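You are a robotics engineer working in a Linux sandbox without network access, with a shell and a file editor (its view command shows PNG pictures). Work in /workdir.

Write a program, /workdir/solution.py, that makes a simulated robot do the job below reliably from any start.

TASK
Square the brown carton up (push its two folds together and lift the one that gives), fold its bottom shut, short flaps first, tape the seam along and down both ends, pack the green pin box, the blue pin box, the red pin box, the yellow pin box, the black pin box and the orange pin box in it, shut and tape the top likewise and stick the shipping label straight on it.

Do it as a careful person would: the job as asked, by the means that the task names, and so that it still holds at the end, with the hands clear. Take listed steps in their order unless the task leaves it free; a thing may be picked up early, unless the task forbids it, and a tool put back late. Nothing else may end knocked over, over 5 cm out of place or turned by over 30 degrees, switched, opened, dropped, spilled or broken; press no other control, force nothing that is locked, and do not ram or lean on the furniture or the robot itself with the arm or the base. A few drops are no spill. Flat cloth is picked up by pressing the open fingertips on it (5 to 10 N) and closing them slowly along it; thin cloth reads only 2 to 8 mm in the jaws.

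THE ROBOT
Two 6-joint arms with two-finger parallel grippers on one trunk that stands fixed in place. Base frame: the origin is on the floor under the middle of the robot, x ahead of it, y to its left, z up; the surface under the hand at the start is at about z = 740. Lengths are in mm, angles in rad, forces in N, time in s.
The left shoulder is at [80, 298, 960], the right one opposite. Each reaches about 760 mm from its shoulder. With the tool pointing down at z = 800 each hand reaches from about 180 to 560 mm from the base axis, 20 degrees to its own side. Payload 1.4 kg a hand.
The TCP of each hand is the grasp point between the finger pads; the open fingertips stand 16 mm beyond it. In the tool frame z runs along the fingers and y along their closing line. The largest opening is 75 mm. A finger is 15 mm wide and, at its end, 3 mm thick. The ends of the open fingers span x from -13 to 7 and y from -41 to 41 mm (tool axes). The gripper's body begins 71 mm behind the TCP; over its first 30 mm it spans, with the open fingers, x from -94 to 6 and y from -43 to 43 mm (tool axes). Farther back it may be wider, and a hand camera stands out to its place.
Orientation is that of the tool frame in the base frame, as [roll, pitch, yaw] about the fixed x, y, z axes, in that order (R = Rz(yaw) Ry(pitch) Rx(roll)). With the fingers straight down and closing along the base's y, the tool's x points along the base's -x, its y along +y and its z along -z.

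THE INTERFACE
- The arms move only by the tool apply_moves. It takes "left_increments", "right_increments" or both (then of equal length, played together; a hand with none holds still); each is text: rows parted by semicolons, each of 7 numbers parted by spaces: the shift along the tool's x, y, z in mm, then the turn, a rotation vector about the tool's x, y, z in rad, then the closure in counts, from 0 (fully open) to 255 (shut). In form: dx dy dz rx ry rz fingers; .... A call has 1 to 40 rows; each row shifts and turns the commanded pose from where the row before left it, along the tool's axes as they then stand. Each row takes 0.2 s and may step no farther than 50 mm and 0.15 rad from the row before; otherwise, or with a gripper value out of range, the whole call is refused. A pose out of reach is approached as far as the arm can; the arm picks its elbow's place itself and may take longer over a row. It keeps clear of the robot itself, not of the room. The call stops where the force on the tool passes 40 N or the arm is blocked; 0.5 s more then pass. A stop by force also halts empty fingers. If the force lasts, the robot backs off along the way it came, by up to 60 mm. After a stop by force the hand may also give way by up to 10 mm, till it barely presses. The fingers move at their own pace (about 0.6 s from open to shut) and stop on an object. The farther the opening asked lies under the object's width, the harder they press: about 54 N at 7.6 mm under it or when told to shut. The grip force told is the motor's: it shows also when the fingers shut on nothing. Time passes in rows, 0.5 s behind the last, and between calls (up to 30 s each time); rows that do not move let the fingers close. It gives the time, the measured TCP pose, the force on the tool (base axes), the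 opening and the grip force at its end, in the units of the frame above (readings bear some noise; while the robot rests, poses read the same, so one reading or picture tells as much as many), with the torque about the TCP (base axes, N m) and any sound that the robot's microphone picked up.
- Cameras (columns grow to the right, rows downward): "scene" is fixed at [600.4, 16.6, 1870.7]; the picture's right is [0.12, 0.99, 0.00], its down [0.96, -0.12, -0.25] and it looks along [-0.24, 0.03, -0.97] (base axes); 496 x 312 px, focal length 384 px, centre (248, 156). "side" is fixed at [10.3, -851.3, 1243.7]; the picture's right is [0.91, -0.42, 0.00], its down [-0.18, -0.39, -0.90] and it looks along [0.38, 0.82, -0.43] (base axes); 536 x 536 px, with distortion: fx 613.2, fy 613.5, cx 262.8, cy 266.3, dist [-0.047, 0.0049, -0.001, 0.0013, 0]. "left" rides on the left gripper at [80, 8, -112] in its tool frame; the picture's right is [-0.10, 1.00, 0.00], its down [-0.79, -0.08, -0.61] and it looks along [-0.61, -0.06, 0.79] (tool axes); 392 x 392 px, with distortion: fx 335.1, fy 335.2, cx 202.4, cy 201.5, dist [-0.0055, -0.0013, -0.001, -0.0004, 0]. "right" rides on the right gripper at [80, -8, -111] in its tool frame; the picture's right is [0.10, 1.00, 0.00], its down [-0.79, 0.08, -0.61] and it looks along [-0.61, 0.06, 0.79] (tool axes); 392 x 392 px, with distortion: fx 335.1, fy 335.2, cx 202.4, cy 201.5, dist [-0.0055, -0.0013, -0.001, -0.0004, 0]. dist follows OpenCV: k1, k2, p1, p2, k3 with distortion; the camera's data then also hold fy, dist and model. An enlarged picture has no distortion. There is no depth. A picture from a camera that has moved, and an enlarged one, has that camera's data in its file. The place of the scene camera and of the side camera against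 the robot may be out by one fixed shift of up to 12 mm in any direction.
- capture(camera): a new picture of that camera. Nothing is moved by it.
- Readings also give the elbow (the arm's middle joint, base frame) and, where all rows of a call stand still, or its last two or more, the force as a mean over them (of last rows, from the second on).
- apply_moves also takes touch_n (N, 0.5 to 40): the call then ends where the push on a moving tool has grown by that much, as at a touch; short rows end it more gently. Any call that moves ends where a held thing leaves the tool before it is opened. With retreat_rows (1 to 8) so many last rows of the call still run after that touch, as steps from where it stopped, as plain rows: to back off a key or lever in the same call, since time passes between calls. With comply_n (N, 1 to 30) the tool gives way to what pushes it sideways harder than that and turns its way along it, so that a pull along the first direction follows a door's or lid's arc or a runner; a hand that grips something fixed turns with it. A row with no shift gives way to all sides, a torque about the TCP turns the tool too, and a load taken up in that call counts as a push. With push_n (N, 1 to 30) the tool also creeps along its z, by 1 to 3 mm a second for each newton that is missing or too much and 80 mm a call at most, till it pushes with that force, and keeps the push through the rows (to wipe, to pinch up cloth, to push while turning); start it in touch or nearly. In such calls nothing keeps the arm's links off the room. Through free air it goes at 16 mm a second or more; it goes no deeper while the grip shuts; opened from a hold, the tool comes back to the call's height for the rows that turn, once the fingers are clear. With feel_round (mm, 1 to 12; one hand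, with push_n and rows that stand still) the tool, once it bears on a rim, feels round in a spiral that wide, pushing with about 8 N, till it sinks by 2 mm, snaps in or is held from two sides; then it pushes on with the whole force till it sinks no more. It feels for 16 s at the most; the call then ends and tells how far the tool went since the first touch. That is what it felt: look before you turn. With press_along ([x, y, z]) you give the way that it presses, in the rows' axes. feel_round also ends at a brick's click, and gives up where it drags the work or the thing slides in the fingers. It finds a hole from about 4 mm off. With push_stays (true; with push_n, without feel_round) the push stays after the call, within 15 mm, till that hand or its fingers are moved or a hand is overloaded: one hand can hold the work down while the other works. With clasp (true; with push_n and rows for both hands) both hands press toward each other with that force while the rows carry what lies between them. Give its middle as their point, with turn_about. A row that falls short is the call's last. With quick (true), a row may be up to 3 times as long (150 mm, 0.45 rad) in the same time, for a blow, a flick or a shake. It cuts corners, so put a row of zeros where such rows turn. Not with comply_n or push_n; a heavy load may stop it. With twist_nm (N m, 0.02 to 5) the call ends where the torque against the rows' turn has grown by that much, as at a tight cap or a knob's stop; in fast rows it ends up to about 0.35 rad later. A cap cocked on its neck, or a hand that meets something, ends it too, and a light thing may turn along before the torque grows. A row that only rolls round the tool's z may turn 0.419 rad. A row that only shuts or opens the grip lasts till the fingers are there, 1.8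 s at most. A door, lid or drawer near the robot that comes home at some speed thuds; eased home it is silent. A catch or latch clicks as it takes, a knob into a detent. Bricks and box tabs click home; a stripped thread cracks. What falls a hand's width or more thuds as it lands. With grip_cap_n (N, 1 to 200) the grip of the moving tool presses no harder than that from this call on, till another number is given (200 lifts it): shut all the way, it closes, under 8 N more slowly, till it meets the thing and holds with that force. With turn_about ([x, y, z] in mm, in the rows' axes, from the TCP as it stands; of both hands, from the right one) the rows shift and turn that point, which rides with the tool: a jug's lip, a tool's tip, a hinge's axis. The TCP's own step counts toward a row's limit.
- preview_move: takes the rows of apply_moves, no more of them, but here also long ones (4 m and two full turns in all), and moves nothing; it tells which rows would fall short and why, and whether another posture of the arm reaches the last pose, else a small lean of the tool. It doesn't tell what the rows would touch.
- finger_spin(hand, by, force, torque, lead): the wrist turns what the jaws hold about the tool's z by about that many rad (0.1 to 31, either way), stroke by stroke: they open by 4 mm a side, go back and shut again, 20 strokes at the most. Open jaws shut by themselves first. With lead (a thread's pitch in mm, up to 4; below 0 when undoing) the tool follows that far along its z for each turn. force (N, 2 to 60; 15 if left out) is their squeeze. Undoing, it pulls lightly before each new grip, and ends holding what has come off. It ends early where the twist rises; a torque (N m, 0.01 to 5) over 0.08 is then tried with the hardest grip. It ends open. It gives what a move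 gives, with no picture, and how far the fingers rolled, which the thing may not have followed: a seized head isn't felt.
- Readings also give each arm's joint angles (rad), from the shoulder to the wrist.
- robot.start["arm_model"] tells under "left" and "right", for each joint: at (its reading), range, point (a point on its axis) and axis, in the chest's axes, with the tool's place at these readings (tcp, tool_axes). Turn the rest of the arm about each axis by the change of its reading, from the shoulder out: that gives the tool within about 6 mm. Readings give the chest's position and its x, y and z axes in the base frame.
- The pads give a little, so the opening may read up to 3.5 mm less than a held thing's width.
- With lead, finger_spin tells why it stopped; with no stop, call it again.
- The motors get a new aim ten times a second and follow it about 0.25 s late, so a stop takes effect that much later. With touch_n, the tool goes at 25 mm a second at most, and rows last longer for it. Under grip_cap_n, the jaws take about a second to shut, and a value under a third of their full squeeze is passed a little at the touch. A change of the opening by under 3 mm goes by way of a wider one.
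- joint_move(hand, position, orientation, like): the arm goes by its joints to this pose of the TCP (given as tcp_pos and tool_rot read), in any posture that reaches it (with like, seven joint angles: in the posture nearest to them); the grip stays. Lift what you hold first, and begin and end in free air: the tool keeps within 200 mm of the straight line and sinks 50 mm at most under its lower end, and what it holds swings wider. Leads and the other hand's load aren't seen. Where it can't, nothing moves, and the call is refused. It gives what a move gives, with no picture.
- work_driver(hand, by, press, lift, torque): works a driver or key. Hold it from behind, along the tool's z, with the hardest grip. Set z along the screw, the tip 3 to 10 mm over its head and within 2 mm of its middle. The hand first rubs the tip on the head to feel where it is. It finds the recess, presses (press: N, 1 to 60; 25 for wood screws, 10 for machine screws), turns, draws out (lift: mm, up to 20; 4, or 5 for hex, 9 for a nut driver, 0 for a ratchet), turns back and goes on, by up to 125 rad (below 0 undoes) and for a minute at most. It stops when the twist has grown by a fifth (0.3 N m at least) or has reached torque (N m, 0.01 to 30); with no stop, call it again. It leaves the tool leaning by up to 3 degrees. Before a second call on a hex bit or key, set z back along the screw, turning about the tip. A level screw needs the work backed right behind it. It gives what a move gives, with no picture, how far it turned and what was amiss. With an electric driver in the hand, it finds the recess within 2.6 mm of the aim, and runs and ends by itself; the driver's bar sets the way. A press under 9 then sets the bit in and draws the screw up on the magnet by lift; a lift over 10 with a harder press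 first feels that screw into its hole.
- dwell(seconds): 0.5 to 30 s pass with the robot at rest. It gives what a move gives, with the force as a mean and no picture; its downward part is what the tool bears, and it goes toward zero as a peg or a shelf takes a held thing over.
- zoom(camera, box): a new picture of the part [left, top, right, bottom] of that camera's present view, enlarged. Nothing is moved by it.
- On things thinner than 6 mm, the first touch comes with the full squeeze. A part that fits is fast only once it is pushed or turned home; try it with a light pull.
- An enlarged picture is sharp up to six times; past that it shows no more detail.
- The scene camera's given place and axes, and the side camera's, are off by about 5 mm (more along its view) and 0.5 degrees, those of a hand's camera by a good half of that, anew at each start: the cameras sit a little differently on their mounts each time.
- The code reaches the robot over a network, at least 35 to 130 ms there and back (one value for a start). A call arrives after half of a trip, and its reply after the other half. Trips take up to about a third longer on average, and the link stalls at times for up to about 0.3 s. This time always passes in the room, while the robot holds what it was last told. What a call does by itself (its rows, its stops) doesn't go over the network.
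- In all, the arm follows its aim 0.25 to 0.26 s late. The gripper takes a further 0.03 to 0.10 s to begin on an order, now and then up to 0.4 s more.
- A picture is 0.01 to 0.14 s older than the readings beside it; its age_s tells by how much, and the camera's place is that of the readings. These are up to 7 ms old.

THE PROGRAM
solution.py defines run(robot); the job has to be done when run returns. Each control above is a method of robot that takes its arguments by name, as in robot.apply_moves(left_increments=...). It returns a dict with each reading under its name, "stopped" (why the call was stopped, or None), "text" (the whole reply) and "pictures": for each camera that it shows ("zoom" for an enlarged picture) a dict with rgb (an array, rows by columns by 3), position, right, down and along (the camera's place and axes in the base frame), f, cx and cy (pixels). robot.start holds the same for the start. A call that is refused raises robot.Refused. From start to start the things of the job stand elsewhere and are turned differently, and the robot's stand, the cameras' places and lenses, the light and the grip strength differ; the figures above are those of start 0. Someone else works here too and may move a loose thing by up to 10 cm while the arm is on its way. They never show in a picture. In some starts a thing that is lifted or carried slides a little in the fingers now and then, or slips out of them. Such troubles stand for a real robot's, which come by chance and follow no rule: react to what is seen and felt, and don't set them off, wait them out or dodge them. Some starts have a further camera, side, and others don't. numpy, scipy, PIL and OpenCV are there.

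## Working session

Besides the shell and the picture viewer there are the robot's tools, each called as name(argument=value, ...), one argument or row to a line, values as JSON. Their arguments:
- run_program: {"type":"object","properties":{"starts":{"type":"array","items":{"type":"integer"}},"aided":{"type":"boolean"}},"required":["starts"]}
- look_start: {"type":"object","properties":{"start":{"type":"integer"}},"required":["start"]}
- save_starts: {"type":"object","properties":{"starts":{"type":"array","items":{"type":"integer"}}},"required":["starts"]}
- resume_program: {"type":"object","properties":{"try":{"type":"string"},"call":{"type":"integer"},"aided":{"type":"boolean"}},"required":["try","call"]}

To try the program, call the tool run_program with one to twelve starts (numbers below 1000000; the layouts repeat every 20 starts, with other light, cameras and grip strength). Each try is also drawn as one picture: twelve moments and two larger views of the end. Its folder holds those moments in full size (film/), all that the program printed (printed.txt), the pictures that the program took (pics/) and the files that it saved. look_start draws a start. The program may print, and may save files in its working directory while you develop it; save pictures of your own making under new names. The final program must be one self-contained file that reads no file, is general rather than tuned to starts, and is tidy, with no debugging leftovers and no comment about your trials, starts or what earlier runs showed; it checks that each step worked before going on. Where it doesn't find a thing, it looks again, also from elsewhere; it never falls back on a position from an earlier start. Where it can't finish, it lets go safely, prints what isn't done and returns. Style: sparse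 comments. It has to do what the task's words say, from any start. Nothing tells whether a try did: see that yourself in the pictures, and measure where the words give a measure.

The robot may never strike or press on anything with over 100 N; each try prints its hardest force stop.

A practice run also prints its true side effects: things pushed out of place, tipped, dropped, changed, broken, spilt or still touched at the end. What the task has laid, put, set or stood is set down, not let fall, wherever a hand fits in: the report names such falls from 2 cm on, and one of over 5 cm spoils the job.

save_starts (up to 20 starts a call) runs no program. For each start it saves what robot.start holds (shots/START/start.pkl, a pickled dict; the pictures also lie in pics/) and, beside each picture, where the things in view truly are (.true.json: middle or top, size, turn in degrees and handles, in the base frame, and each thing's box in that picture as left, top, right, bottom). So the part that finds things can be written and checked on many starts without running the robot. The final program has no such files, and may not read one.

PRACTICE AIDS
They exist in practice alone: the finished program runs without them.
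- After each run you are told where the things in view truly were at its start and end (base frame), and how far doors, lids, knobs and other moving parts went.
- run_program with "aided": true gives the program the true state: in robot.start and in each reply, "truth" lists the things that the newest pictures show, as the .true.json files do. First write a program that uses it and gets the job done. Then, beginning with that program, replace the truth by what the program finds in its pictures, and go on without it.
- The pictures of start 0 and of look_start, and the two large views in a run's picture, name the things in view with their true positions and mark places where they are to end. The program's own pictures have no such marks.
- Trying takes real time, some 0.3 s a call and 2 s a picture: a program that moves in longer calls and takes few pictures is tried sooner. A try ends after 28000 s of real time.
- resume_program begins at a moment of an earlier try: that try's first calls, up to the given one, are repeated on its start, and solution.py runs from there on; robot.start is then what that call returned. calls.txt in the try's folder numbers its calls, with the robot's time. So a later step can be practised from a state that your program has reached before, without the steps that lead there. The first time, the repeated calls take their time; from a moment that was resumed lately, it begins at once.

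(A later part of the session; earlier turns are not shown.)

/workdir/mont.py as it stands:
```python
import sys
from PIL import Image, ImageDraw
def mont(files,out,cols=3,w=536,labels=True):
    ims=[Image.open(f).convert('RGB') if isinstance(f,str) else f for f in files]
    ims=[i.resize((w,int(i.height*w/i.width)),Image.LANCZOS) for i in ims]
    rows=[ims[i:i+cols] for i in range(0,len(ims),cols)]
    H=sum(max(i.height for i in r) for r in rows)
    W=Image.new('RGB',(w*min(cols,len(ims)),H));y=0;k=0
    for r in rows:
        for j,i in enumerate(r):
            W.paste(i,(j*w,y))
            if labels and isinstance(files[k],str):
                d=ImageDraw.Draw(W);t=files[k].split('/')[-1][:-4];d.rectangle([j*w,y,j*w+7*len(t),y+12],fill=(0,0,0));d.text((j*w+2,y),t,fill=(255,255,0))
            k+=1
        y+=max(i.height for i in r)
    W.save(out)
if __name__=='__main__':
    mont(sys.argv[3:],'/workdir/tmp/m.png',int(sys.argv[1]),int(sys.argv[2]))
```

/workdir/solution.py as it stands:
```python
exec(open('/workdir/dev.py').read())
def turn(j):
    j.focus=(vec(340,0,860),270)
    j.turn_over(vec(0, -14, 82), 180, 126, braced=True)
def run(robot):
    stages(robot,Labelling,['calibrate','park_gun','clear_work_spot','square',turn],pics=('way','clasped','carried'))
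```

```bash
cd /workdir; for k in 0 1 16; do echo == $k; grep -A1 -E "clasp|way|carried|locate|STOP|GAVE|failed" runs/054_start$k/log.txt | tail -60 | cut -c1-330; done
```

```text
== 0
170s #97 locate 0 (0.35) <440,39,740|5.8> from <432,52,740|5.9> C[438, 59, 742] yaw-84 tilt0
CHECKPOINT square call 97 t 170.5
170s #97 clasp (45,55,-90) 0.53 
170s #97 clasp (27,70,90) 0.84 
181s #104 clasped [4.9 114.4 10.9] [0.4 -116.2 3.7] C[444, 24, 742] yaw-83 tilt0
183s #106 way 1 [-7.0 114.6 -18.4] [1.4 -115.7 -5.3] [0.4 6.2 -1.3] [1.1 -6.4 -1.7] [-0.6 4.9 -0.3] [0.4 0.2 0.1] C[439, 26, 752] yaw-80 tilt6 backW=98 leftW=82 rightW=82
186s #108 way 2 [-5.7 117.8 -23.2] [1.0 -110.6 -0.6] [1.3 6.3 0.0] [1.3 -3.7 -1.9] [1.0 6.7 0.4] [0.7 0.9 0.7] C[342, -32, 819] yaw-87 tilt9 backW=102 leftW=78 rightW=78
188s #110 way 3 [-1.8 114.5 -27.9] [-4.4 -111.1 2.3] [0.1 4.3 -2.5] [-1.2 -3.5 -0.8] [1.8 6.3 1.0] [1.5 0.6 1.8] C[313, -33, 820] yaw-84 tilt19 backW=104 leftW=76 rightW=76
190s #112 way 4 [3.6 113.5 -22.5] [-4.2 -111.5 7.3] [-0.4 3.5 -1.9] [1.1 -4.3 0.5] [1.4 6.2 1.8] [1.5 -0.3 1.5] C[289, -30, 828] yaw-80 tilt36 backW=107 leftW=73 rightW=73
192s #114 way 5 [2.8 110.0 -14.2] [-5.5 -113.1 5.9] [-0.1 4.2 -2.4] [-0.2 -4.0 -1.5] [0.6 5.7 1.1] [1.2 -1.2 1.4] C[283, -14, 829] yaw-79 tilt40 backW=116 leftW=64 rightW=64
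194s #116 way 6 [-6.8 102.4 -12.5] [-4.7 -107.5 -0.3] [-1.1 1.0 -0.9] [0.2 0.0 -1.2] [0.1 5.2 -1.9] [0.4 1.0 1.3] C[320, -11, 833] yaw-68 tilt49 backW=130 leftW=50 rightW=50
195s #118 way 7 [-9.3 101.8 -9.5] [-7.2 -107.6 0.5] [-1.3 0.8 0.1] [-0.7 -0.3 -1.0] [0.2 4.5 -2.1] [0.4 1.1 1.3] C[319, -12, 829] yaw-67 tilt45 backW=133 leftW=47 rightW=47
195s #119 carried [-9.3 101.8 -9.5] [-7.2 -107.6 0.5] C[319, -12, 829] yaw-67 tilt45 backW=133 leftW=47 rightW=47
CHECKPOINT turn call 121 t 198.3
== 1
152s #88 locate 0 (0.35) <379,116,740|0.6> from <373,98,740|-0.2> C[383, 102, 742] yaw-89 tilt0 leftW=83
CHECKPOINT square call 88 t 151.6
152s #88 clasp (35,65,-90) 0.37 
152s #88 clasp (35,55,90) 0.21 
163s #95 clasped [14.7 122.2 5.6] [-3.6 -111.0 4.4] C[385, 106, 742] yaw-89 tilt0
165s #97 way 1 [6.4 117.1 -20.4] [3.9 -111.6 0.2] [2.7 7.8 6.1] [1.0 -7.0 -1.5] [3.0 1.5 1.9] [0.9 -0.3 -0.2] C[383, 101, 756] yaw-87 tilt6 backW=98 leftW=82 rightW=82
168s #99 way 2 [-17.2 115.1 -60.3] [-4.0 -105.7 4.0] [0.5 0.8 -2.8] [0.9 -1.5 0.9] [4.9 15.0 2.4] [1.4 0.2 2.4] C[336, -38, 782] yaw-84 tilt21 backW=114 leftW=66 rightW=66
170s #101 way 3 [-0.8 111.3 -54.8] [-6.9 -106.8 5.6] [-0.1 0.1 -0.5] [-2.0 -0.2 -0.7] [4.3 12.0 2.8] [1.4 -0.1 2.7] C[331, -32, 782] yaw-85 tilt21 backW=116 leftW=64 rightW=64
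172s #103 way 4 [13.3 110.6 -48.4] [-6.8 -105.7 3.8] [-1.5 1.0 -0.8] [-0.4 0.2 -0.7] [4.0 11.7 4.3] [0.9 -0.5 2.7] C[331, -31, 785] yaw-85 tilt22 backW=118 leftW=62 rightW=62
174s #105 way 5 [25.2 110.9 -39.7] [-6.1 -106.9 3.6] [-0.5 0.6 -1.7] [0.2 -0.1 -0.4] [3.0 12.5 6.2] [0.3 -0.7 1.9] C[337, -33, 787] yaw-82 tilt24 backW=118 leftW=62 rightW=62
176s #107 way 6 [12.9 116.5 -44.4] [-10.8 -109.7 -2.7] [-6.7 9.6 -3.1] [-2.5 -8.0 -1.8] [1.8 15.1 5.1] [-0.2 1.3 1.4] C[344, -39, 772] yaw-81 tilt15 backW=106 leftW=74 rightW=74
178s #109 way 7 [21.4 116.5 -41.1] [-7.1 -111.2 0.8] [-4.1 6.6 -1.3] [-1.2 -5.8 -0.4] [2.3 13.6 6.5] [-0.7 -0.4 0.5] C[362, -52, 760] yaw-83 tilt9
178s #110 carried [21.4 116.5 -41.1] [-7.1 -111.2 0.8] C[362, -52, 760] yaw-83 tilt9
CHECKPOINT turn call 112 t 181.1
== 16
   STOP 87 stopped in row 2 (left hand): the force on the tool passed its limit a [-0.2, 0.3, 0.8] [0.4, -0.3, 0.6]
154s #89 failed stopped in row 2 (left hand): the force on the tool passed its limit at 40 N (the readings C[408, 26, 742] yaw-96 tilt0 backW=127 leftW=53 ltf=4 box[323, 270, 755]t0 box[353, 371, 755]t0 box[494, 281, 755]t0 box[464, 395, 755]t0 box[580, 313, 755]t0 box[566, 419, 755]t0
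168s #97 locate 2 (0.10,0.15,0.23,0.22,0.19,0.16,0.09) <401,18,740|-6.3> from <414,38,740|-8.9> C[408, 16, 742] yaw-96 tilt0 gun[350, -488, 769] yaw64 tilt0
192s #110 top [17.4 105.1 1.6] [11.2 -127.8 162.5] [-1.4 -1.9 8.1] 
--
211s #119 locate 0 (0.38) <407,33,740|-5.8> from <402,30,740|-6.3> C[411, 34, 742] yaw-96 tilt0 gun[350, -488, 769] yaw64 tilt0
CHECKPOINT square call 119 t 211.0
211s #119 clasp (35,70,-90) 0.61 
211s #119 clasp (45,55,90) 0.15 
221s #125 clasped [0.4 116.1 3.9] [2.4 -114.2 3.5] C[414, 16, 742] yaw-94 tilt0 ltf=4
222s #127 way 1 [0.6 115.4 -3.6] [4.3 -113.8 -1.6] [0.7 5.6 -1.4] [1.1 -5.4 -2.0] [-0.1 -0.8 0.1] [-0.1 -1.0 0.1] C[410, 14, 754] yaw-96 tilt6 backW=84 leftW=96 ltf=4 rightW=96
225s #129 way 2 [2.9 114.8 -2.2] [2.9 -113.9 -2.7] [0.6 5.5 -1.5] [0.8 -5.4 -1.6] [-0.3 0.4 0.4] [-0.5 0.1 -0.3] C[343, -46, 821] yaw-91 tilt7 backW=82 leftW=98 ltf=4 rightW=98
227s #131 way 3 [5.6 113.1 -3.0] [-0.6 -115.1 0.3] [1.0 6.0 -1.1] [-1.2 -4.7 -1.1] [0.0 -0.2 1.1] [0.2 -0.1 0.2] C[294, -48, 835] yaw-95 tilt32 backW=83 leftW=97 ltf=4
229s #133 way 4 [3.9 113.0 -0.3] [-0.6 -115.0 2.1] [-0.7 4.9 -2.2] [0.3 -5.7 -1.1] [0.1 -1.1 0.9] [-0.2 -0.9 0.5] C[260, -48, 871] yaw-96 tilt60 backW=83 leftW=98 ltf=4
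232s #135 way 5 [6.9 113.3 0.7] [-1.9 -114.2 2.5] [0.6 5.4 -0.5] [-0.1 -5.2 -2.5] [0.3 -1.0 1.8] [-0.1 -0.8 0.4] C[248, -48, 917] yaw-96 tilt90 backW=82 leftW=98 ltf=4
233s #137 way 6 [7.4 113.3 -2.0] [-3.0 -113.7 -1.2] [0.2 4.1 -1.7] [-0.4 -5.1 -3.3] [0.2 0.0 2.0] [-0.3 0.1 0.2] C[263, -49, 883] yaw-96 tilt91 backW=82 leftW=98 ltf=4
235s #139 way 7 [-6.2 110.7 4.1] [-4.0 -115.2 2.1] [-2.0 6.6 0.4] [-0.9 -7.5 -1.2] [0.0 -1.3 -0.1] [-0.9 -1.1 -0.3] C[268, -48, 870] yaw-97 tilt90 backW=82 leftW=98 ltf=4
235s #140 carried [-6.2 110.7 4.1] [-4.0 -115.2 2.1] C[268, -48, 870] yaw-97 tilt90 backW=82 leftW=98 ltf=4
CHECKPOINT turn call 142 t 237.8
```

```bash
cd /workdir; cat src/b_motion.py; cat dev.py
```

```text
PLAY = rad([0.17, 0.06, 0.03, 0.03, 0.06, 0.08])
FLEX = vec(0.04, 0.04, 0.05, 0.055, 0.055, 0.03)
PLATFORM = (pose(None, [0, 0, 825]), vec(161, 428, 31))
MAST = (pose(None, [-22, 0, 1200]), vec(32, 32, 330))
TIP = vec(0, 0, 16)
PARK = vec(-0.9, -0.45, 1.85, 1.1, 1.57, 0)


class Failed(Exception):
    pass


def need(condition, trouble):
    if not condition:
        raise Failed(trouble)


def succeeds(step, *arguments):
    try:
        step(*arguments)
        return True
    except Failed:
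        return False


class Arm:
    """One arm. Poses handed in and out are true ones; the motors' frame differs by the joint offsets."""

    def __init__(self, name, start):
        self.name, self.side = name, 1 if name == "right" else -1
        self.offset, self.bias, self.way = np.zeros((3, 6))
        self.shift = np.zeros(3)
        self.fingers, self.loads, self.held = 0, {}, None
        self.q = None
        self.take(start)
        self.cmd, self.last, self.lost, self.home = self.read.copy(), None, False, self.q
        self.nominal_mount = self.mount = inv(self.read) @ camera_pose(start["pictures"][name])

    def take(self, reply):
        n = self.name
        self.read = pose(Rotation.from_euler("xyz", reply[n + "_tool_rot"]).as_matrix(), reply[n + "_tcp_pos"])
        q = np.array(reply[n + "_joint angles"])[[0, 1, 3, 4, 5, 6]]
        if self.q is not None:
            self.way = np.clip(self.way + (q - self.q) / 0.003, -1, 1)
        self.q = q
        self.force = np.array(reply.get(n + "_mean force", reply[n + "_force"]), float)
        self.gap, self.squeeze = reply[n + "_finger_gap"], reply[n + "_gripper_force"]

    def fk(self, q):
        return shifted(fk(self.side, q), self.shift)

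    def ik(self, T):
        return ik(self.side, shifted(T, -self.shift))[0]

    @property
    def strain(self):
        return ik(self.side, self.cmd)[0] - self.q

    @property
    def links(self):
        """Joint angles beyond the gears' play and give, without the offsets."""
        return self.q - PLAY * self.way - FLEX * self.strain

    @property
    def now(self):
        return self.fk(self.links + self.offset)

    @property
    def aim(self):
        return self.last if self.last is not None else self.now

    def give(self, q):
        """How far the joints yield to the loads: each a force that the hand exerts, and its point in the tool."""
        if not self.loads:
            return np.zeros(6)
        T, points, ways = chain(self.side, q)
        torque = sum((np.cross(at(T, p) - points, f) * ways).sum(1) for f, p in self.loads.values())
        return torque / STIFFNESS * (1 + FLEX)

    def motor(self, T):
        q = self.ik(T)
        q = q - self.offset + self.bias + self.give(q)
        return fk(self.side, np.clip(q, Q_LOW + 0.004, Q_HIGH - 0.004))

    def margin(self, T):
        q, m = ik(self.side, shifted(T, -self.shift))
        q = q - self.offset
        return min(m + 0.03, (q - Q_LOW).min(), (Q_HIGH - q).min())

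    def push(self, force=None, point=TIP):
        """Sets the force that the next moves are to exert."""
        self.loads.pop("push", None)
        if force is not None:
            self.loads["push"] = np.asarray(force, float), point

    def where(self, frame, point=TIP):
        return at(inv(frame) @ self.now, point)

    def balls(self, q=None):
        q = self.q + self.offset if q is None else q
        return body(self.side, q, 75 * (1 - self.fingers / 255), self.held) + np.r_[self.shift, 0]

    def own_room(self, q):
        """How far the arm is, at these motor angles, from where the robot refuses to go nearer to itself."""
        links, hull = body(self.side, q)[:15], placed(fk(self.side, q), HULL)
        return min(outside(np.vstack([links[4:], hull]), [PLATFORM]), between(hull, links[:5]) - 6)


def camera_pose(picture):
    R = np.array([picture["right"], picture["down"], picture["along"]], float).T
    return pose(Rotation.from_matrix(R).as_matrix(), picture["position"])


def counts(opening):
    return int(round(min(255, max(0, 255 * (1 - opening / 75)))))


class Motion:
    def __init__(self, robot):
        self.robot = robot
        self.L, self.R = Arm("left", robot.start), Arm("right", robot.start)
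        self.reply, self.heard = robot.start, ""
        self.blocks = {"table": [block(pose(), 0, 1000, -1000, 1000, TABLE - 100, TABLE)],
                       "leaflet": [block(pose(ry(0.42), [560, 0, 850]), -25, 25, -330, 330, -200, 200)]}

    def took(self, reply):
        self.reply = reply
        self.L.take(reply)
        self.R.take(reply)
        self.heard += "".join(line for line in reply["text"].splitlines() if line.startswith("heard"))

    def other(self, arm):
        return self.L if arm is self.R else self.R

    def play(self, plans, **options):
        """Sends motor poses, a row each. Returns why it stopped, or None."""
        total = len(next(iter(plans.values())))
        for first in range(0, total, 40):
            text = {}
            for arm, poses in plans.items():
                rows, last = [], arm.cmd
                for T in poses[first:first + 40]:
                    D = inv(last) @ T
                    rows.append(" ".join(f"{v:.5f}" for v in [*D[:3, 3], *rotvec(D[:3, :3])]) + f" {arm.fingers}")
                    last = T
                text[arm.name + "_increments"] = ";".join(rows)
            self.took(self.robot.apply_moves(**text, **options))
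            stopped = self.reply["stopped"]
            for arm, poses in plans.items():
                part = poses[first:first + 40]
                short = arm.name + " hand out of reach" in self.reply["text"]
                if stopped:
                    arm.cmd = arm.read if "measured one" in stopped else nearest_on([arm.cmd] + part, arm.read)
                else:
                    arm.cmd = part[-1]
                arm.lost |= bool(stopped) or short
            if stopped:
                return stopped
        return None

    def move(self, paths, step=30.0, turn=0.1, rest=0, **options):
        """Straight lines through true poses; the arms pass their waypoints together."""
        paths = {arm: [p] if isinstance(p, np.ndarray) else list(p) for arm, p in paths.items()}
        count = max(len(p) for p in paths.values())
        paths = {arm: [arm.aim] + p + p[-1:] * (count - len(p)) for arm, p in paths.items()}
        plans = {arm: [] for arm in paths}
        for k in range(count):
            gaps = np.array([gap_between(p[k], p[k + 1]) for p in paths.values()])
            n = max(1, math.ceil(max(gaps[:, 0].max() / step, gaps[:, 1].max() / turn) - 1e-6))
            for arm, p in paths.items():
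                plans[arm] += [arm.motor(blend(p[k], p[k + 1], (i + 1) / n)) for i in range(n)]
        for arm, p in paths.items():
            plans[arm] = eased(arm, arm.motor(p[0]), plans[arm])
        stopped = self.play(refined({arm: p + p[-1:] * rest for arm, p in plans.items()}), **options)
        for arm, p in paths.items():
            arm.last = None if stopped else p[-1]
        need(not stopped or "touch_n" in options, stopped)
        return stopped

    def hold(self, *arms, rows=2, **options):
        return self.play({arm: [arm.cmd] * rows for arm in arms}, **options)

    def grip(self, arms, opening, **options):
        arms = [arms] if isinstance(arms, Arm) else arms
        for arm in arms:
            arm.fingers = counts(opening)
        return self.hold(*arms, rows=1, **options)

    def settle(self, *arms, tolerance=1.8, tries=3):
        """Trims the joint commands until the readings match the aims; for free air."""
        for _ in range(tries):
            off = {arm: arm.aim for arm in arms
                   if max(np.divide(gap_between(arm.now, arm.aim), (1, 0.01))) > tolerance}
            if not off:
                return
            for arm, T in off.items():
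                arm.bias = np.clip(arm.bias + 0.9 * (arm.ik(T) - arm.links - arm.offset), -0.2, 0.2)
            self.move(off)

    def room(self, arm, q, ignore=(), other=None):
        """Least distance of the arm, at these joint angles, from all that it could meet."""
        balls = arm.balls(q)
        gaps = [outside(balls[4:], self.things(ignore) + [MAST]), arm.own_room(q - arm.offset) - 5]
        if arm.held is not None:
            load = balls[-len(arm.held):]
            gaps += [outside(load, [PLATFORM]) + 10, between(load, np.vstack([balls[:5], [60, -300 * arm.side, 900, 50]]))]
        if "arm" not in ignore:
            gaps.append(between(balls, self.other(arm).balls() if other is None else other) - 30)
        return min(gaps)

    def things(self, ignore=()):
        return [b for name, parts in self.blocks.items() if name not in ignore for b in parts]

    def ease(self, arm, poses, ignore=("arm",), floor=-math.inf):
        """1 where all poses are well within reach and clear, below 0 where one isn't; gives up under floor."""
        ease = min(1.0, min(arm.margin(T) for T in poses) / 0.3)
        for T in poses:
            if ease <= floor:
                break
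            ease = min(ease, self.room(arm, arm.ik(T), ignore) / 20)
        return ease

    def route(self, arm, goal, ignore=()):
        """Joint waypoints to the goal that keep clear of everything."""
        first = arm.ik(arm.aim)
        ends = [min(18, self.room(arm, q, ignore) - 3) for q in (first, goal)]

        def shortfall(qs):
            worst = 0
            for a, b in zip(qs, qs[1:]):
                for q in np.linspace(a, b, 2 + int(abs(b - a).max() / 0.09))[1:]:
                    wanted = min(18, *(e + 40 * abs(q - end).max() for e, end in zip(ends, (first, goal))))
                    worst = max(worst, wanted - self.room(arm, q, ignore))
                    if worst > least:
                        return worst
            return worst

        def raised(q, by):
            return np.clip(q + by * vec(0, -0.9, 0.25, 0.4, 0, 0), Q_LOW + 0.05, Q_HIGH - 0.05)

        rng = np.random.default_rng(0)
        middle = (first + goal) / 2
        options = [[], [raised(middle, 0.3)], [raised(first, 0.3), raised(goal, 0.3)], [raised(middle, 0.6)],
                   [raised(first, 0.6), raised(goal, 0.6)], [raised(first, 0.3), PARK, raised(goal, 0.3)]]
        options += [[np.clip(raised(middle, 0.4) + rng.normal(0, 0.2 + k / 150, 6), Q_LOW + 0.1, Q_HIGH - 0.1)]
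                    for k in range(60)]
        best, least = None, math.inf
        for via in options:
            if all(abs(ik(arm.side, fk(arm.side, q))[0] - q).max() < 1e-3 for q in via):
                lack = shortfall([first] + via + [goal])
                if lack < least:
                    best, least = via, lack
                if lack <= 0:
                    break
        return [first] + best + [goal]

    def travel(self, goals, rate=0.12, ignore=()):
        """Goes by the joints, through free air, to poses or joint angles."""
        goals = {arm: T if T.ndim == 2 else arm.fk(T) for arm, T in goals.items()}
        plans = {}
        for arm, T in goals.items():
            self.resume(arm)
            qs = self.route(arm, arm.ik(T), ignore + (("arm",) if len(goals) > 1 else ()))
            path = [q for a, b in zip(qs, qs[1:]) for q in np.linspace(a, b, 2 + int(abs(b - a).max() / rate))[1:]]
            if arm.held is None:
                arm.bias = np.zeros(6)
            plans[arm] = eased(arm, arm.motor(arm.aim), [arm.motor(arm.fk(q)) for q in path])
        count = max(len(p) for p in plans.values())
        stopped = self.play(refined({arm: p + p[-1:] * (count - len(p)) for arm, p in plans.items()}))
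        for arm, T in goals.items():
            arm.last = None if stopped else T
        need(not stopped, stopped)

    def resume(self, arm):
        """After a stop the commanded pose is known only roughly; this sets it anew."""
        if arm.lost:
            T = arm.motor(arm.now)
            try:
                self.took(self.robot.joint_move(hand=arm.name, position=list(T[:3, 3]),
                                                orientation=list(Rotation.from_matrix(T[:3, :3]).as_euler("xyz"))))
                arm.cmd, arm.last, arm.lost = T, None, False
            except self.robot.Refused:
                pass

    def park(self, *arms):
        away = {arm: PARK for arm in arms if arm.last is None or abs(arm.ik(arm.last) - PARK).max() > 0.01}
        if away:
            self.travel(away)

    def withdraw(self, *arms):
        """After a mishap: eases off, opens any grip, rises and parks."""
        for arm in arms:
            arm.loads, arm.held, arm.bias, arm.last = {}, None, np.zeros(6), None
            if arm.squeeze > 5 and arm.fingers > 225:
                self.grip(arm, min(75, arm.gap + 14))
        for arm in arms:
            up = shifted(arm.now, np.clip(TABLE + 215 - arm.now[2, 3], 50, 150) * Z)
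            if abs(arm.q + arm.offset - PARK).max() > 0.3:
                succeeds(self.move, {arm: up})
            succeeds(self.park, arm) or succeeds(self.park, arm)

    def persist(self, step, tries=3, arms=None):
        """Tries a step anew, from a fresh look, where it fails."""
        for attempt in range(tries):
            try:
                return step(attempt)
            except Failed as trouble:
                self.note("failed", str(trouble)[:90])
                if attempt == tries - 1:
                    raise
                self.withdraw(*(arms or (self.R, self.L)))

    def note(self, *a):
        pass

    def holds(self, arm, width, tolerance=4.0):
        return abs(arm.gap - width) < tolerance


def best_of(options, worth):
    """The best option and its worth; worth gets the best so far, to give up early."""
    best, most = None, -math.inf
    for option in options:
        value = worth(option, most)
        if value > most:
            best, most = option, value
    return best, most


def eased(arm, first, poses, rows=5):
    """Spreads a change of trim or load over the first rows."""
    jump = ik(arm.side, arm.cmd)[0] - ik(arm.side, first)[0]
    rows = min(rows, len(poses))
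    return [fk(arm.side, ik(arm.side, T)[0] + jump * (1 - (i + 1) / rows)) if i + 1 < rows else T
            for i, T in enumerate(poses)]


def refined(plans):
    """Splits rows that are too long for the robot."""
    out = {arm: [] for arm in plans}
    last = {arm: arm.cmd for arm in plans}
    for k in range(len(next(iter(plans.values())))):
        gaps = np.array([gap_between(last[arm], p[k]) for arm, p in plans.items()])
        n = max(1, math.ceil(max(gaps[:, 0].max() / 48, gaps[:, 1].max() / 0.145)))
        for arm, p in plans.items():
            out[arm] += [blend(last[arm], p[k], (i + 1) / n) for i in range(n)]
            last[arm] = p[k]
    return out


def nearest_on(poses, T):
    """The pose on a polyline of poses that is nearest to T."""
    best, least = poses[0], math.inf
    for A, B in zip(poses, poses[1:]):
        d = np.r_[B[:3, 3] - A[:3, 3], 100 * rotvec(B[:3, :3] @ A[:3, :3].T)]
        e = np.r_[T[:3, 3] - A[:3, 3], 100 * rotvec(T[:3, :3] @ A[:3, :3].T)]
        s = min(1.0, max(0.0, d @ e / (d @ d + 1e-9)))
        miss = np.linalg.norm(e - s * d)
        if miss < least:
            best, least = blend(A, B, s), miss
    return best
# development harness: exec'd by the experiment solution.py
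import glob as _g, pickle, time, os, sys, traceback
for _f in sorted(_g.glob('/workdir/src/*.py')): exec(compile(open(_f).read(),_f,'exec'))
from PIL import Image
np.set_printoptions(precision=1,suppress=True,linewidth=200)
_log=open('log.txt','a') if '/runs/' in os.getcwd() else sys.stdout
def log(*a):
    print(*a,file=_log,flush=True)
class Counting:
    def __init__(s,robot,n=0):
        s.r=robot;s.n=n;s.start=robot.start;s.Refused=robot.Refused;s.t=robot.start.get('t',0);s.truth={};s.pics=0;s.note(robot.start)
    def note(s,r):
        s.last=r.get('truth') or []
        for t in s.last: s.truth[t['name']+(str([round(v/60) for v in t['centre']]) if t['name']=='pin box' else '')]=t
    def __getattr__(s,k):
        f=getattr(s.r,k)
        def g(**kw):
            s.n+=1
            r=f(**kw)
            s.t=r.get('t',s.t)
            if 'truth' in r: s.note(r)
            if r.get('stopped'): log('   STOP',s.n,r['stopped'][:70],r.get('left_force'),r.get('right_force'))
            h=[l for l in r['text'].split('\n') if l.startswith('heard') and set(l[7:].split(', '))!={'rip'}]
            if h: log('   SOUND',s.n,h)
            if 'short by' in r.get('text',''): log('   TEXT',s.n,[l for l in r['text'].split('\n') if 'short by' in l][0][:200])
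            return r
        return g
def plain(v):
    if isinstance(v,View): return ('VIEW',{**v.__dict__,'blurred':{}})
    if isinstance(v,list): return [plain(x) for x in v]
    if isinstance(v,dict): return {k:plain(x) for k,x in v.items()}
    return v
def unplain(v):
    if isinstance(v,tuple) and len(v)==2 and isinstance(v[0],str) and v[0]=='VIEW':
        o=View.__new__(View);o.__dict__.update(v[1],blurred={});return o
    if isinstance(v,list): return [unplain(x) for x in v]
    if isinstance(v,dict): return {k:unplain(x) for k,x in v.items()}
    return v
def save(j,name):
    d=plain({k:v for k,v in j.__dict__.items() if k not in('robot','L','R','reply')})
    pickle.dump((j.robot.n,d,j.L.__dict__,j.R.__dict__,j.robot.truth),open(f'ck_{name}.pkl','wb'));log('CHECKPOINT',name,'call',j.robot.n,'t',j.robot.t)
def load(cls,robot,path):
    n,d,l,r,truth=pickle.load(open('/workdir/runs/'+path+'.pkl','rb'))
    j=cls.__new__(cls);j.carried=None;j.__dict__.update(unplain(d))
    if robot is not None: j.robot=Counting(robot,n);j.reply=robot.start;j.robot.truth=truth
    else: j.truth=truth
    j.L=Arm.__new__(Arm);j.L.__dict__.update(l);j.R=Arm.__new__(Arm);j.R.__dict__.update(r)
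    return j
_k=[0]
def keep(rgb,name):
    _k[0]+=1;Image.fromarray(rgb).save(f's{_k[0]:02d}_{name}.png')
def shot(j,name,centre,size=250,cam='side'):
    if cam not in j.cams: cam='scene'
    p=j.cams[cam];c=at(inv(camera_pose(p)),centre);u=p['f']*c[:2]/c[2]+[p['cx'],p['cy']];h=p['f']*size/c[2]
    H,W=p['shape'][:2];hx=h*W/H
    r=j.robot.zoom(camera=cam,box=[int(max(0,u[0]-hx)),int(max(0,u[1]-h)),int(min(W,u[0]+hx)),int(min(H,u[1]+h))])
    keep(r['pictures']['zoom']['rgb'],name+'_'+cam);return r.get('truth')
def cams_of(robot): return {c:{**{k:v for k,v in p.items() if k!='rgb'},'shape':p['rgb'].shape} for c,p in robot.start['pictures'].items()}
def state(j,tag='',arms=None):
    log(tag,'n',j.robot.n,*[f"| {a.name[0]} now {a.now[:3,3]} aim-now {a.aim[:3,3]-a.now[:3,3]} dr {deg(rotvec(a.aim[:3,:3]@a.now[:3,:3].T))} F {a.force} gap {a.gap}" for a in arms or (j.L,j.R)])
def brief(T):
    s=[]
    for t in T or []:
        n=t['name'].replace('brown carton','C')
        if 'now' in t and (abs(t['now'])<3 or abs(t['now']-90)<4): continue
        if 'now' in t: s.append(f"{''.join(w[0] for w in n.split()[1:])}={t['now']:.0f}" if 'wall' not in n else f"{n.split()[1]}W={t['now']:.0f}")
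        elif n in('C','red tape gun'): s.append(f"{n[-3:]}{[int(v) for v in t['centre']]} yaw{t['yaw']:.0f} tilt{t['tilt']}")
    return ' '.join(sorted(s))
def fresh(robot,cls):
    j=cls(Counting(robot));j.cams=cams_of(robot);return j
def tget(T,name):
    return next((t for t in T or [] if t['name']==name or t['name']=='brown carton '+name),None)
def mg(arm,Ts): return np.round([arm.margin(T) for T in Ts],2).tolist()
def look2(j,n,c,size=220):
    T=shot(j,n,vec(*c),size);T2=j.robot.capture(camera='scene').get('truth') or [];T=list({t['name']:t for t in (T or [])+T2}.values());log(n,brief(T));return T
class Fake:
    def __init__(s,k): s.start=pickle.load(open(f'/workdir/shots/{k}/start.pkl','rb'))
def lay(cls,k):
    j=cls(Fake(k));j.__dict__.update(pickle.load(open(f'/workdir/tmp/lay{k}.pkl','rb')));return j
def plot(j,extra=(),title='',sc=.3):
    im=np.full((int(800*sc),int(1400*sc),3),255,np.uint8)
    px=lambda P:np.int32(np.c_[(750-P[:,1])*sc*1.0-10,(820-P[:,0])*sc])
    def draw(b,c):
        T,h=b;P=at(T,np.array([[sx*h[0],sy*h[1],0] for sx,sy in((1,1),(1,-1),(-1,-1),(-1,1))]));cv2.polylines(im,[px(P)],True,c,1,cv2.LINE_AA)
    draw(block(j.leaflet,-345,135,-590,520,0,0),(180,150,100));draw(PLATFORM,(128,128,128))
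    for n,bs in j.blocks.items():
        if n not in('table','wall'):
            for b in bs[n=='leaflet':]: draw(b,(0,0,0))
    for bs,c in extra:
        for b in bs: draw(b,c)
    cv2.putText(im,title,(3,12),0,.4,(0,0,200),1,cv2.LINE_AA);return Image.fromarray(im)
def fmt(v):
    if isinstance(v,np.ndarray) and v.shape==(4,4): return f'<{v[0,3]:.0f},{v[1,3]:.0f},{v[2,3]:.0f}|{deg(yaw_of(v)):.1f}>'
    if isinstance(v,np.ndarray): return '['+' '.join(f'{x:.1f}' for x in v.ravel())+']'
    if isinstance(v,(float,np.floating)): return f'{v:.2f}'
    if isinstance(v,(tuple,list)): return '('+','.join(map(fmt,v))+')'
    return str(v)
def drawn(view,edges,C):
    im=view.rgb.copy()
    for x0,x1,y0,y1,z,*_ in edges:
        p=(view.pixels(at(C,[[x0,y0,z],[x1,y1,z]]))*8).astype(int)
        for a in p: cv2.circle(im,tuple(map(int,a)),16,(0,0,255),-1,cv2.LINE_AA,3)
    return im
def devcls(cls,pics=(),truths=(),quiet=(),cks=()):
    class Dev(cls):
        def note(s,tag,*a):
            extra=''
            if a and isinstance(a[-1],list) and isinstance(a[-2],View):
                pickle.dump((plain(a[-2]),a[-1],a[-3],s.carton,s.robot.last),open(f'v_{s.robot.n}.pkl','wb'))
                if tag in pics or '*' in pics: keep(drawn(a[-2],a[-1],a[-3]),tag)
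                if tag=='locate' and max(a[1])<.3: keep(drawn(a[-2],a[-1],a[-3]),tag)
                a=a[:-2]+('from',s.carton);extra=brief(s.robot.last)
            elif a and isinstance(a[-1],View):
                pickle.dump((plain(a[-1]),s.L.__dict__,s.R.__dict__,getattr(s,'grasp',None),s.boxes,s.robot.last),open(f'h_{tag}_{s.robot.n}.pkl','wb'));a=a[:-1]
            elif tag=='failed':
                T=shot(s,tag,vec(380,0,800),480);keep(s.robot.capture(camera='scene')['pictures']['scene']['rgb'],tag)
                extra=brief(T)+' '+' '.join(f"box{[int(v) for v in t['centre']]}t{t['tilt']}" for t in s.robot.last if t['name']=='pin box')
            elif tag in pics or ('*' in pics and tag not in quiet):
                c=s.focus if getattr(s,'focus',None) is not None else (at(s.carton,[0,0,110]),260)
                T=shot(s,tag,*c);extra=brief(T)
            elif tag in truths: extra=brief(s.robot.capture(camera='scene').get('truth'))
            elif tag=='flat': extra=brief([t for t in s.robot.last if 'now' not in t])
            if tag in cks: save(s,tag+str(s.robot.n))
            if tag not in quiet: log(f'{s.robot.t:.0f}s #{s.robot.n}',tag,*map(fmt,a),extra)
    return Dev
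def stages(robot,cls,names,ck=None,**k):
    """runs stages; ck: 'NNN_start*/ck_x' of this start"""
    D=devcls(cls,**k)
    j=load(D,robot,ck) if ck else fresh(robot,D)
    try:
        for n in names:
            n,*a=n if isinstance(n,tuple) else (n,)
            if callable(n): n(j,*a);n=n.__name__
            else: getattr(j,n)(*a)
            save(j,n+''.join(map(str,a)))
    except Failed as e: log('GAVE UP in',n,e);j.note('failed','end')
    except Exception: log(traceback.format_exc()[-900:])
    return j
```

```bash
cd /workdir; ls runs/054_start1/*.png runs/054_start0/*.png; python3 mont.py 4 400 runs/054_start1/s*_clasped*.png runs/054_start1/s*_way*.png runs/054_start0/s*_clasped*.png runs/054_start0/s*_way*.png; cat src/a_kin.py
```

```text
runs/054_start0/film.png
runs/054_start0/s01_clasped_side.png
runs/054_start0/s02_way_side.png
runs/054_start0/s03_way_side.png
runs/054_start0/s04_way_side.png
runs/054_start0/s05_way_side.png
runs/054_start0/s06_way_side.png
runs/054_start0/s07_way_side.png
runs/054_start0/s08_way_side.png
runs/054_start0/s09_carried_side.png
runs/054_start1/film.png
runs/054_start1/s01_clasped_side.png
runs/054_start1/s02_way_side.png
runs/054_start1/s03_way_side.png
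runs/054_start1/s04_way_side.png
runs/054_start1/s05_way_side.png
runs/054_start1/s06_way_side.png
runs/054_start1/s07_way_side.png
runs/054_start1/s08_way_side.png
runs/054_start1/s09_carried_side.png
"""Squares a flat carton, closes and tapes it round six pin boxes and labels it."""
import itertools
import math

import cv2
import numpy as np
from scipy.optimize import least_squares
from scipy.spatial.transform import Rotation

TABLE = 740.0
X, Y, Z = np.eye(3)
DOWN = np.diag([-1.0, 1.0, -1.0])
Q_LOW = np.array([-2.583, -1.535, 0.035, -1.535, 0.035, -2.059])
Q_HIGH = np.array([3.019, 2.059, 3.054, 1.535, 3.106, 2.059])
WRIST_TO_TCP = np.array([44.0, 0.0, 166.3])
STIFFNESS = np.array([80.0, 80.0, 80.0, 10.2, 10.2, 10.2]) * 1000
rad, deg = np.radians, np.degrees


def vec(*a):
    return np.array(a, float)


def unit(v):
    return np.asarray(v, float) / np.linalg.norm(v)


def rot(v):
    return cv2.Rodrigues(np.asarray(v, float))[0]


def rotvec(R):
    v = vec(R[2, 1] - R[1, 2], R[0, 2] - R[2, 0], R[1, 0] - R[0, 1]) / 2
    s, c = math.sqrt(v @ v), (R[0, 0] + R[1, 1] + R[2, 2] - 1) / 2
    return v * math.atan2(s, c) / max(s, 1e-12) if c > -0.9 else Rotation.from_matrix(R).as_rotvec()


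def rx(a):
    c, s = math.cos(a), math.sin(a)
    return np.array([[1, 0, 0], [0, c, -s], [0, s, c]])


def ry(a):
    c, s = math.cos(a), math.sin(a)
    return np.array([[c, 0, s], [0, 1, 0], [-s, 0, c]])


def rz(a):
    c, s = math.cos(a), math.sin(a)
    return np.array([[c, -s, 0], [s, c, 0], [0, 0, 1]])


def wrap(a, period=2 * math.pi):
    return (a + period / 2) % period - period / 2


def pose(R=None, p=(0, 0, 0)):
    T = np.eye(4)
    if R is not None:
        T[:3, :3] = R
    T[:3, 3] = p
    return T


def inv(T):
    return pose(T[:3, :3].T, -T[:3, :3].T @ T[:3, 3])


def at(T, points):
    return np.asarray(points, float) @ T[:3, :3].T + T[:3, 3]


def shifted(T, d):
    return pose(T[:3, :3], T[:3, 3] + d)


def blend(A, B, s):
    turn = rotvec(A[:3, :3].T @ B[:3, :3])
    return pose(A[:3, :3] @ rot(turn * s), A[:3, 3] + s * (B[:3, 3] - A[:3, 3]))


def gap_between(A, B):
    return np.linalg.norm(B[:3, 3] - A[:3, 3]), np.linalg.norm(rotvec(A[:3, :3].T @ B[:3, :3]))


def axes(z, x):
    """Rotation with the given z axis and its x axis as near to x as can be."""
    z = unit(z)
    x = unit(np.asarray(x, float) - z * np.dot(x, z))
    return np.array([x, z[[1, 2, 0]] * x[[2, 0, 1]] - z[[2, 0, 1]] * x[[1, 2, 0]], z]).T


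def yaw_of(T):
    return math.atan2(T[1, 0], T[0, 0])


def chain(side, q):
    """Tool pose, and a point on and the direction of each joint axis. side: +1 right, -1 left."""
    base = vec(60, -300 * side, 960)
    A = rz(side * q[0])
    shoulder = base + 20 * A[:, 0]
    elbow = shoulder + A @ ry(q[1]) @ vec(0, 0, 264)
    pitch = elbow + A @ ry(q[1] + q[2] - math.pi / 2) @ vec(245, 0, 60)
    B = A @ ry(q[1] + q[2] + q[3] - math.pi)
    wrist = pitch - 74 * B[:, 2]
    R = B @ rx(-side * (q[4] - math.pi / 2)) @ rz(-side * q[5]) @ DOWN
    points = np.array([base, shoulder, elbow, pitch, wrist, wrist])
    ways = np.array([side * Z, A[:, 1], A[:, 1], A[:, 1], -side * B[:, 0], side * R[:, 2]])
    return pose(R, wrist + R @ WRIST_TO_TCP), points, ways


def fk(side, q):
    return chain(side, q)[0]


def ik(side, T):
    """Joint angles (elbow up) and their least margin to a limit in rad; below 0 out of reach."""
    R = T[:3, :3]
    w = T[:3, 3] - R @ WRIST_TO_TCP - vec(60, -300 * side, 960)
    az = math.atan2(w[1], w[0])
    M = rz(-az) @ R @ DOWN
    phi = math.atan2(M[0, 2], M[2, 2])
    lean = -math.asin(max(-1.0, min(1.0, M[1, 2])))
    roll = math.atan2(M[1, 0], M[1, 1])
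    r = math.hypot(w[0], w[1]) - 20 + 74 * math.sin(phi)
    h = w[2] + 74 * math.cos(phi)
    upper, fore = 264.0, math.hypot(245, 60)
    c = (r * r + h * h - upper ** 2 - fore ** 2) / (2 * upper * fore)
    bend = math.acos(max(-1.0, min(1.0, c)))
    q2 = math.atan2(r, h) - math.atan2(fore * math.sin(bend), upper + fore * math.cos(bend))
    q3 = bend + math.atan2(60, 245)
    q = vec(side * az, q2, q3, wrap(phi + math.pi - q2 - q3), math.pi / 2 - side * lean, -side * roll)
    margin = min((q - Q_LOW).min(), (Q_HIGH - q).min(), bend - 0.25 if c < 1 else -0.25 - (c - 1))
    return q, margin


def tip(point, z, x, back=16.0):
    """Tool pose with the fingertips at a point."""
    R = axes(z, x)
    return pose(R, np.asarray(point, float) - back * R[:, 2])


HAND = np.array([[-68, 0, -90, 44], [-20, 0, -90, 44], [-44, 0, -135, 40], [-32, 0, -52, 26], [-12, 0, -20, 14],
                 [40, 0, -110, 10], [87, 0, -120, 20]], float)
# The hand as the robot itself keeps it clear of its body.
HULL = np.array([[-52, 0, -72, 43], [-25, 0, -84, 40], [-43, 0, -139, 31], [-89, 0, -113, 11], [81, 0, -121, 19]]
                + [[x, s * y, z, r] for s in (-1, 1)
                   for x, y, z, r in ((-1, 35, 9, 10), (-18, 26, -32, 32), (-80, 47, -62, 19), (-8, 43, -56, 23))], float)
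LINKS = np.vstack([np.linspace(*np.eye(5)[[a, a + 1]], n) for a, n in ((0, 7), (2, 5), (3, 3))])


def body(side, q, opening=0.0, load=None):
    """The arm as balls (x, y, z, radius), the hand and its load last."""
    T, points, _ = chain(side, q)
    knee = points[2] + rz(side * q[0]) @ ry(q[1] + q[2] - math.pi / 2) @ vec(60, 0, 60)
    links = LINKS @ np.c_[[points[1], points[2], knee, points[3], points[4]], [40, 40, 36, 38, 40]]
    fingers = [[x, s * (opening / 2 + y), z, r] for s in (-1, 1) for x, y, z, r in ((-2, 2, 10, 6), (-10, 4, -25, 12))]
    hand = np.vstack([HAND, fingers] + ([] if load is None else [load]))
    return np.vstack([links, placed(T, hand)])


def between(balls, others):
    return (np.linalg.norm(balls[:, None, :3] - others[:, :3], axis=2) - balls[:, 3:] - others[:, 3]).min()


def outside(balls, blocks):
    """Least distance of the balls from any of the blocks, each a pose and half sizes."""
    poses, halves = map(np.array, zip(*blocks))
    d = abs((balls[:, :3] - poses[:, None, :3, 3]) @ poses[:, :3, :3]) - halves[:, None]
    return (np.sqrt((np.maximum(d, 0) ** 2).sum(2)) + np.minimum(d.max(2), 0) - balls[:, 3]).min()


def block(frame, x0, x1, y0, y1, z0, z1):
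    return frame @ pose(None, vec(x0 + x1, y0 + y1, z0 + z1) / 2), vec(x1 - x0, y1 - y0, z1 - z0) / 2


def placed(T, balls):
    return np.c_[at(T, balls[:, :3]), balls[:, 3]]


def level(x, y, z, yaw=0.0):
    return pose(rz(yaw), [x, y, z])
```

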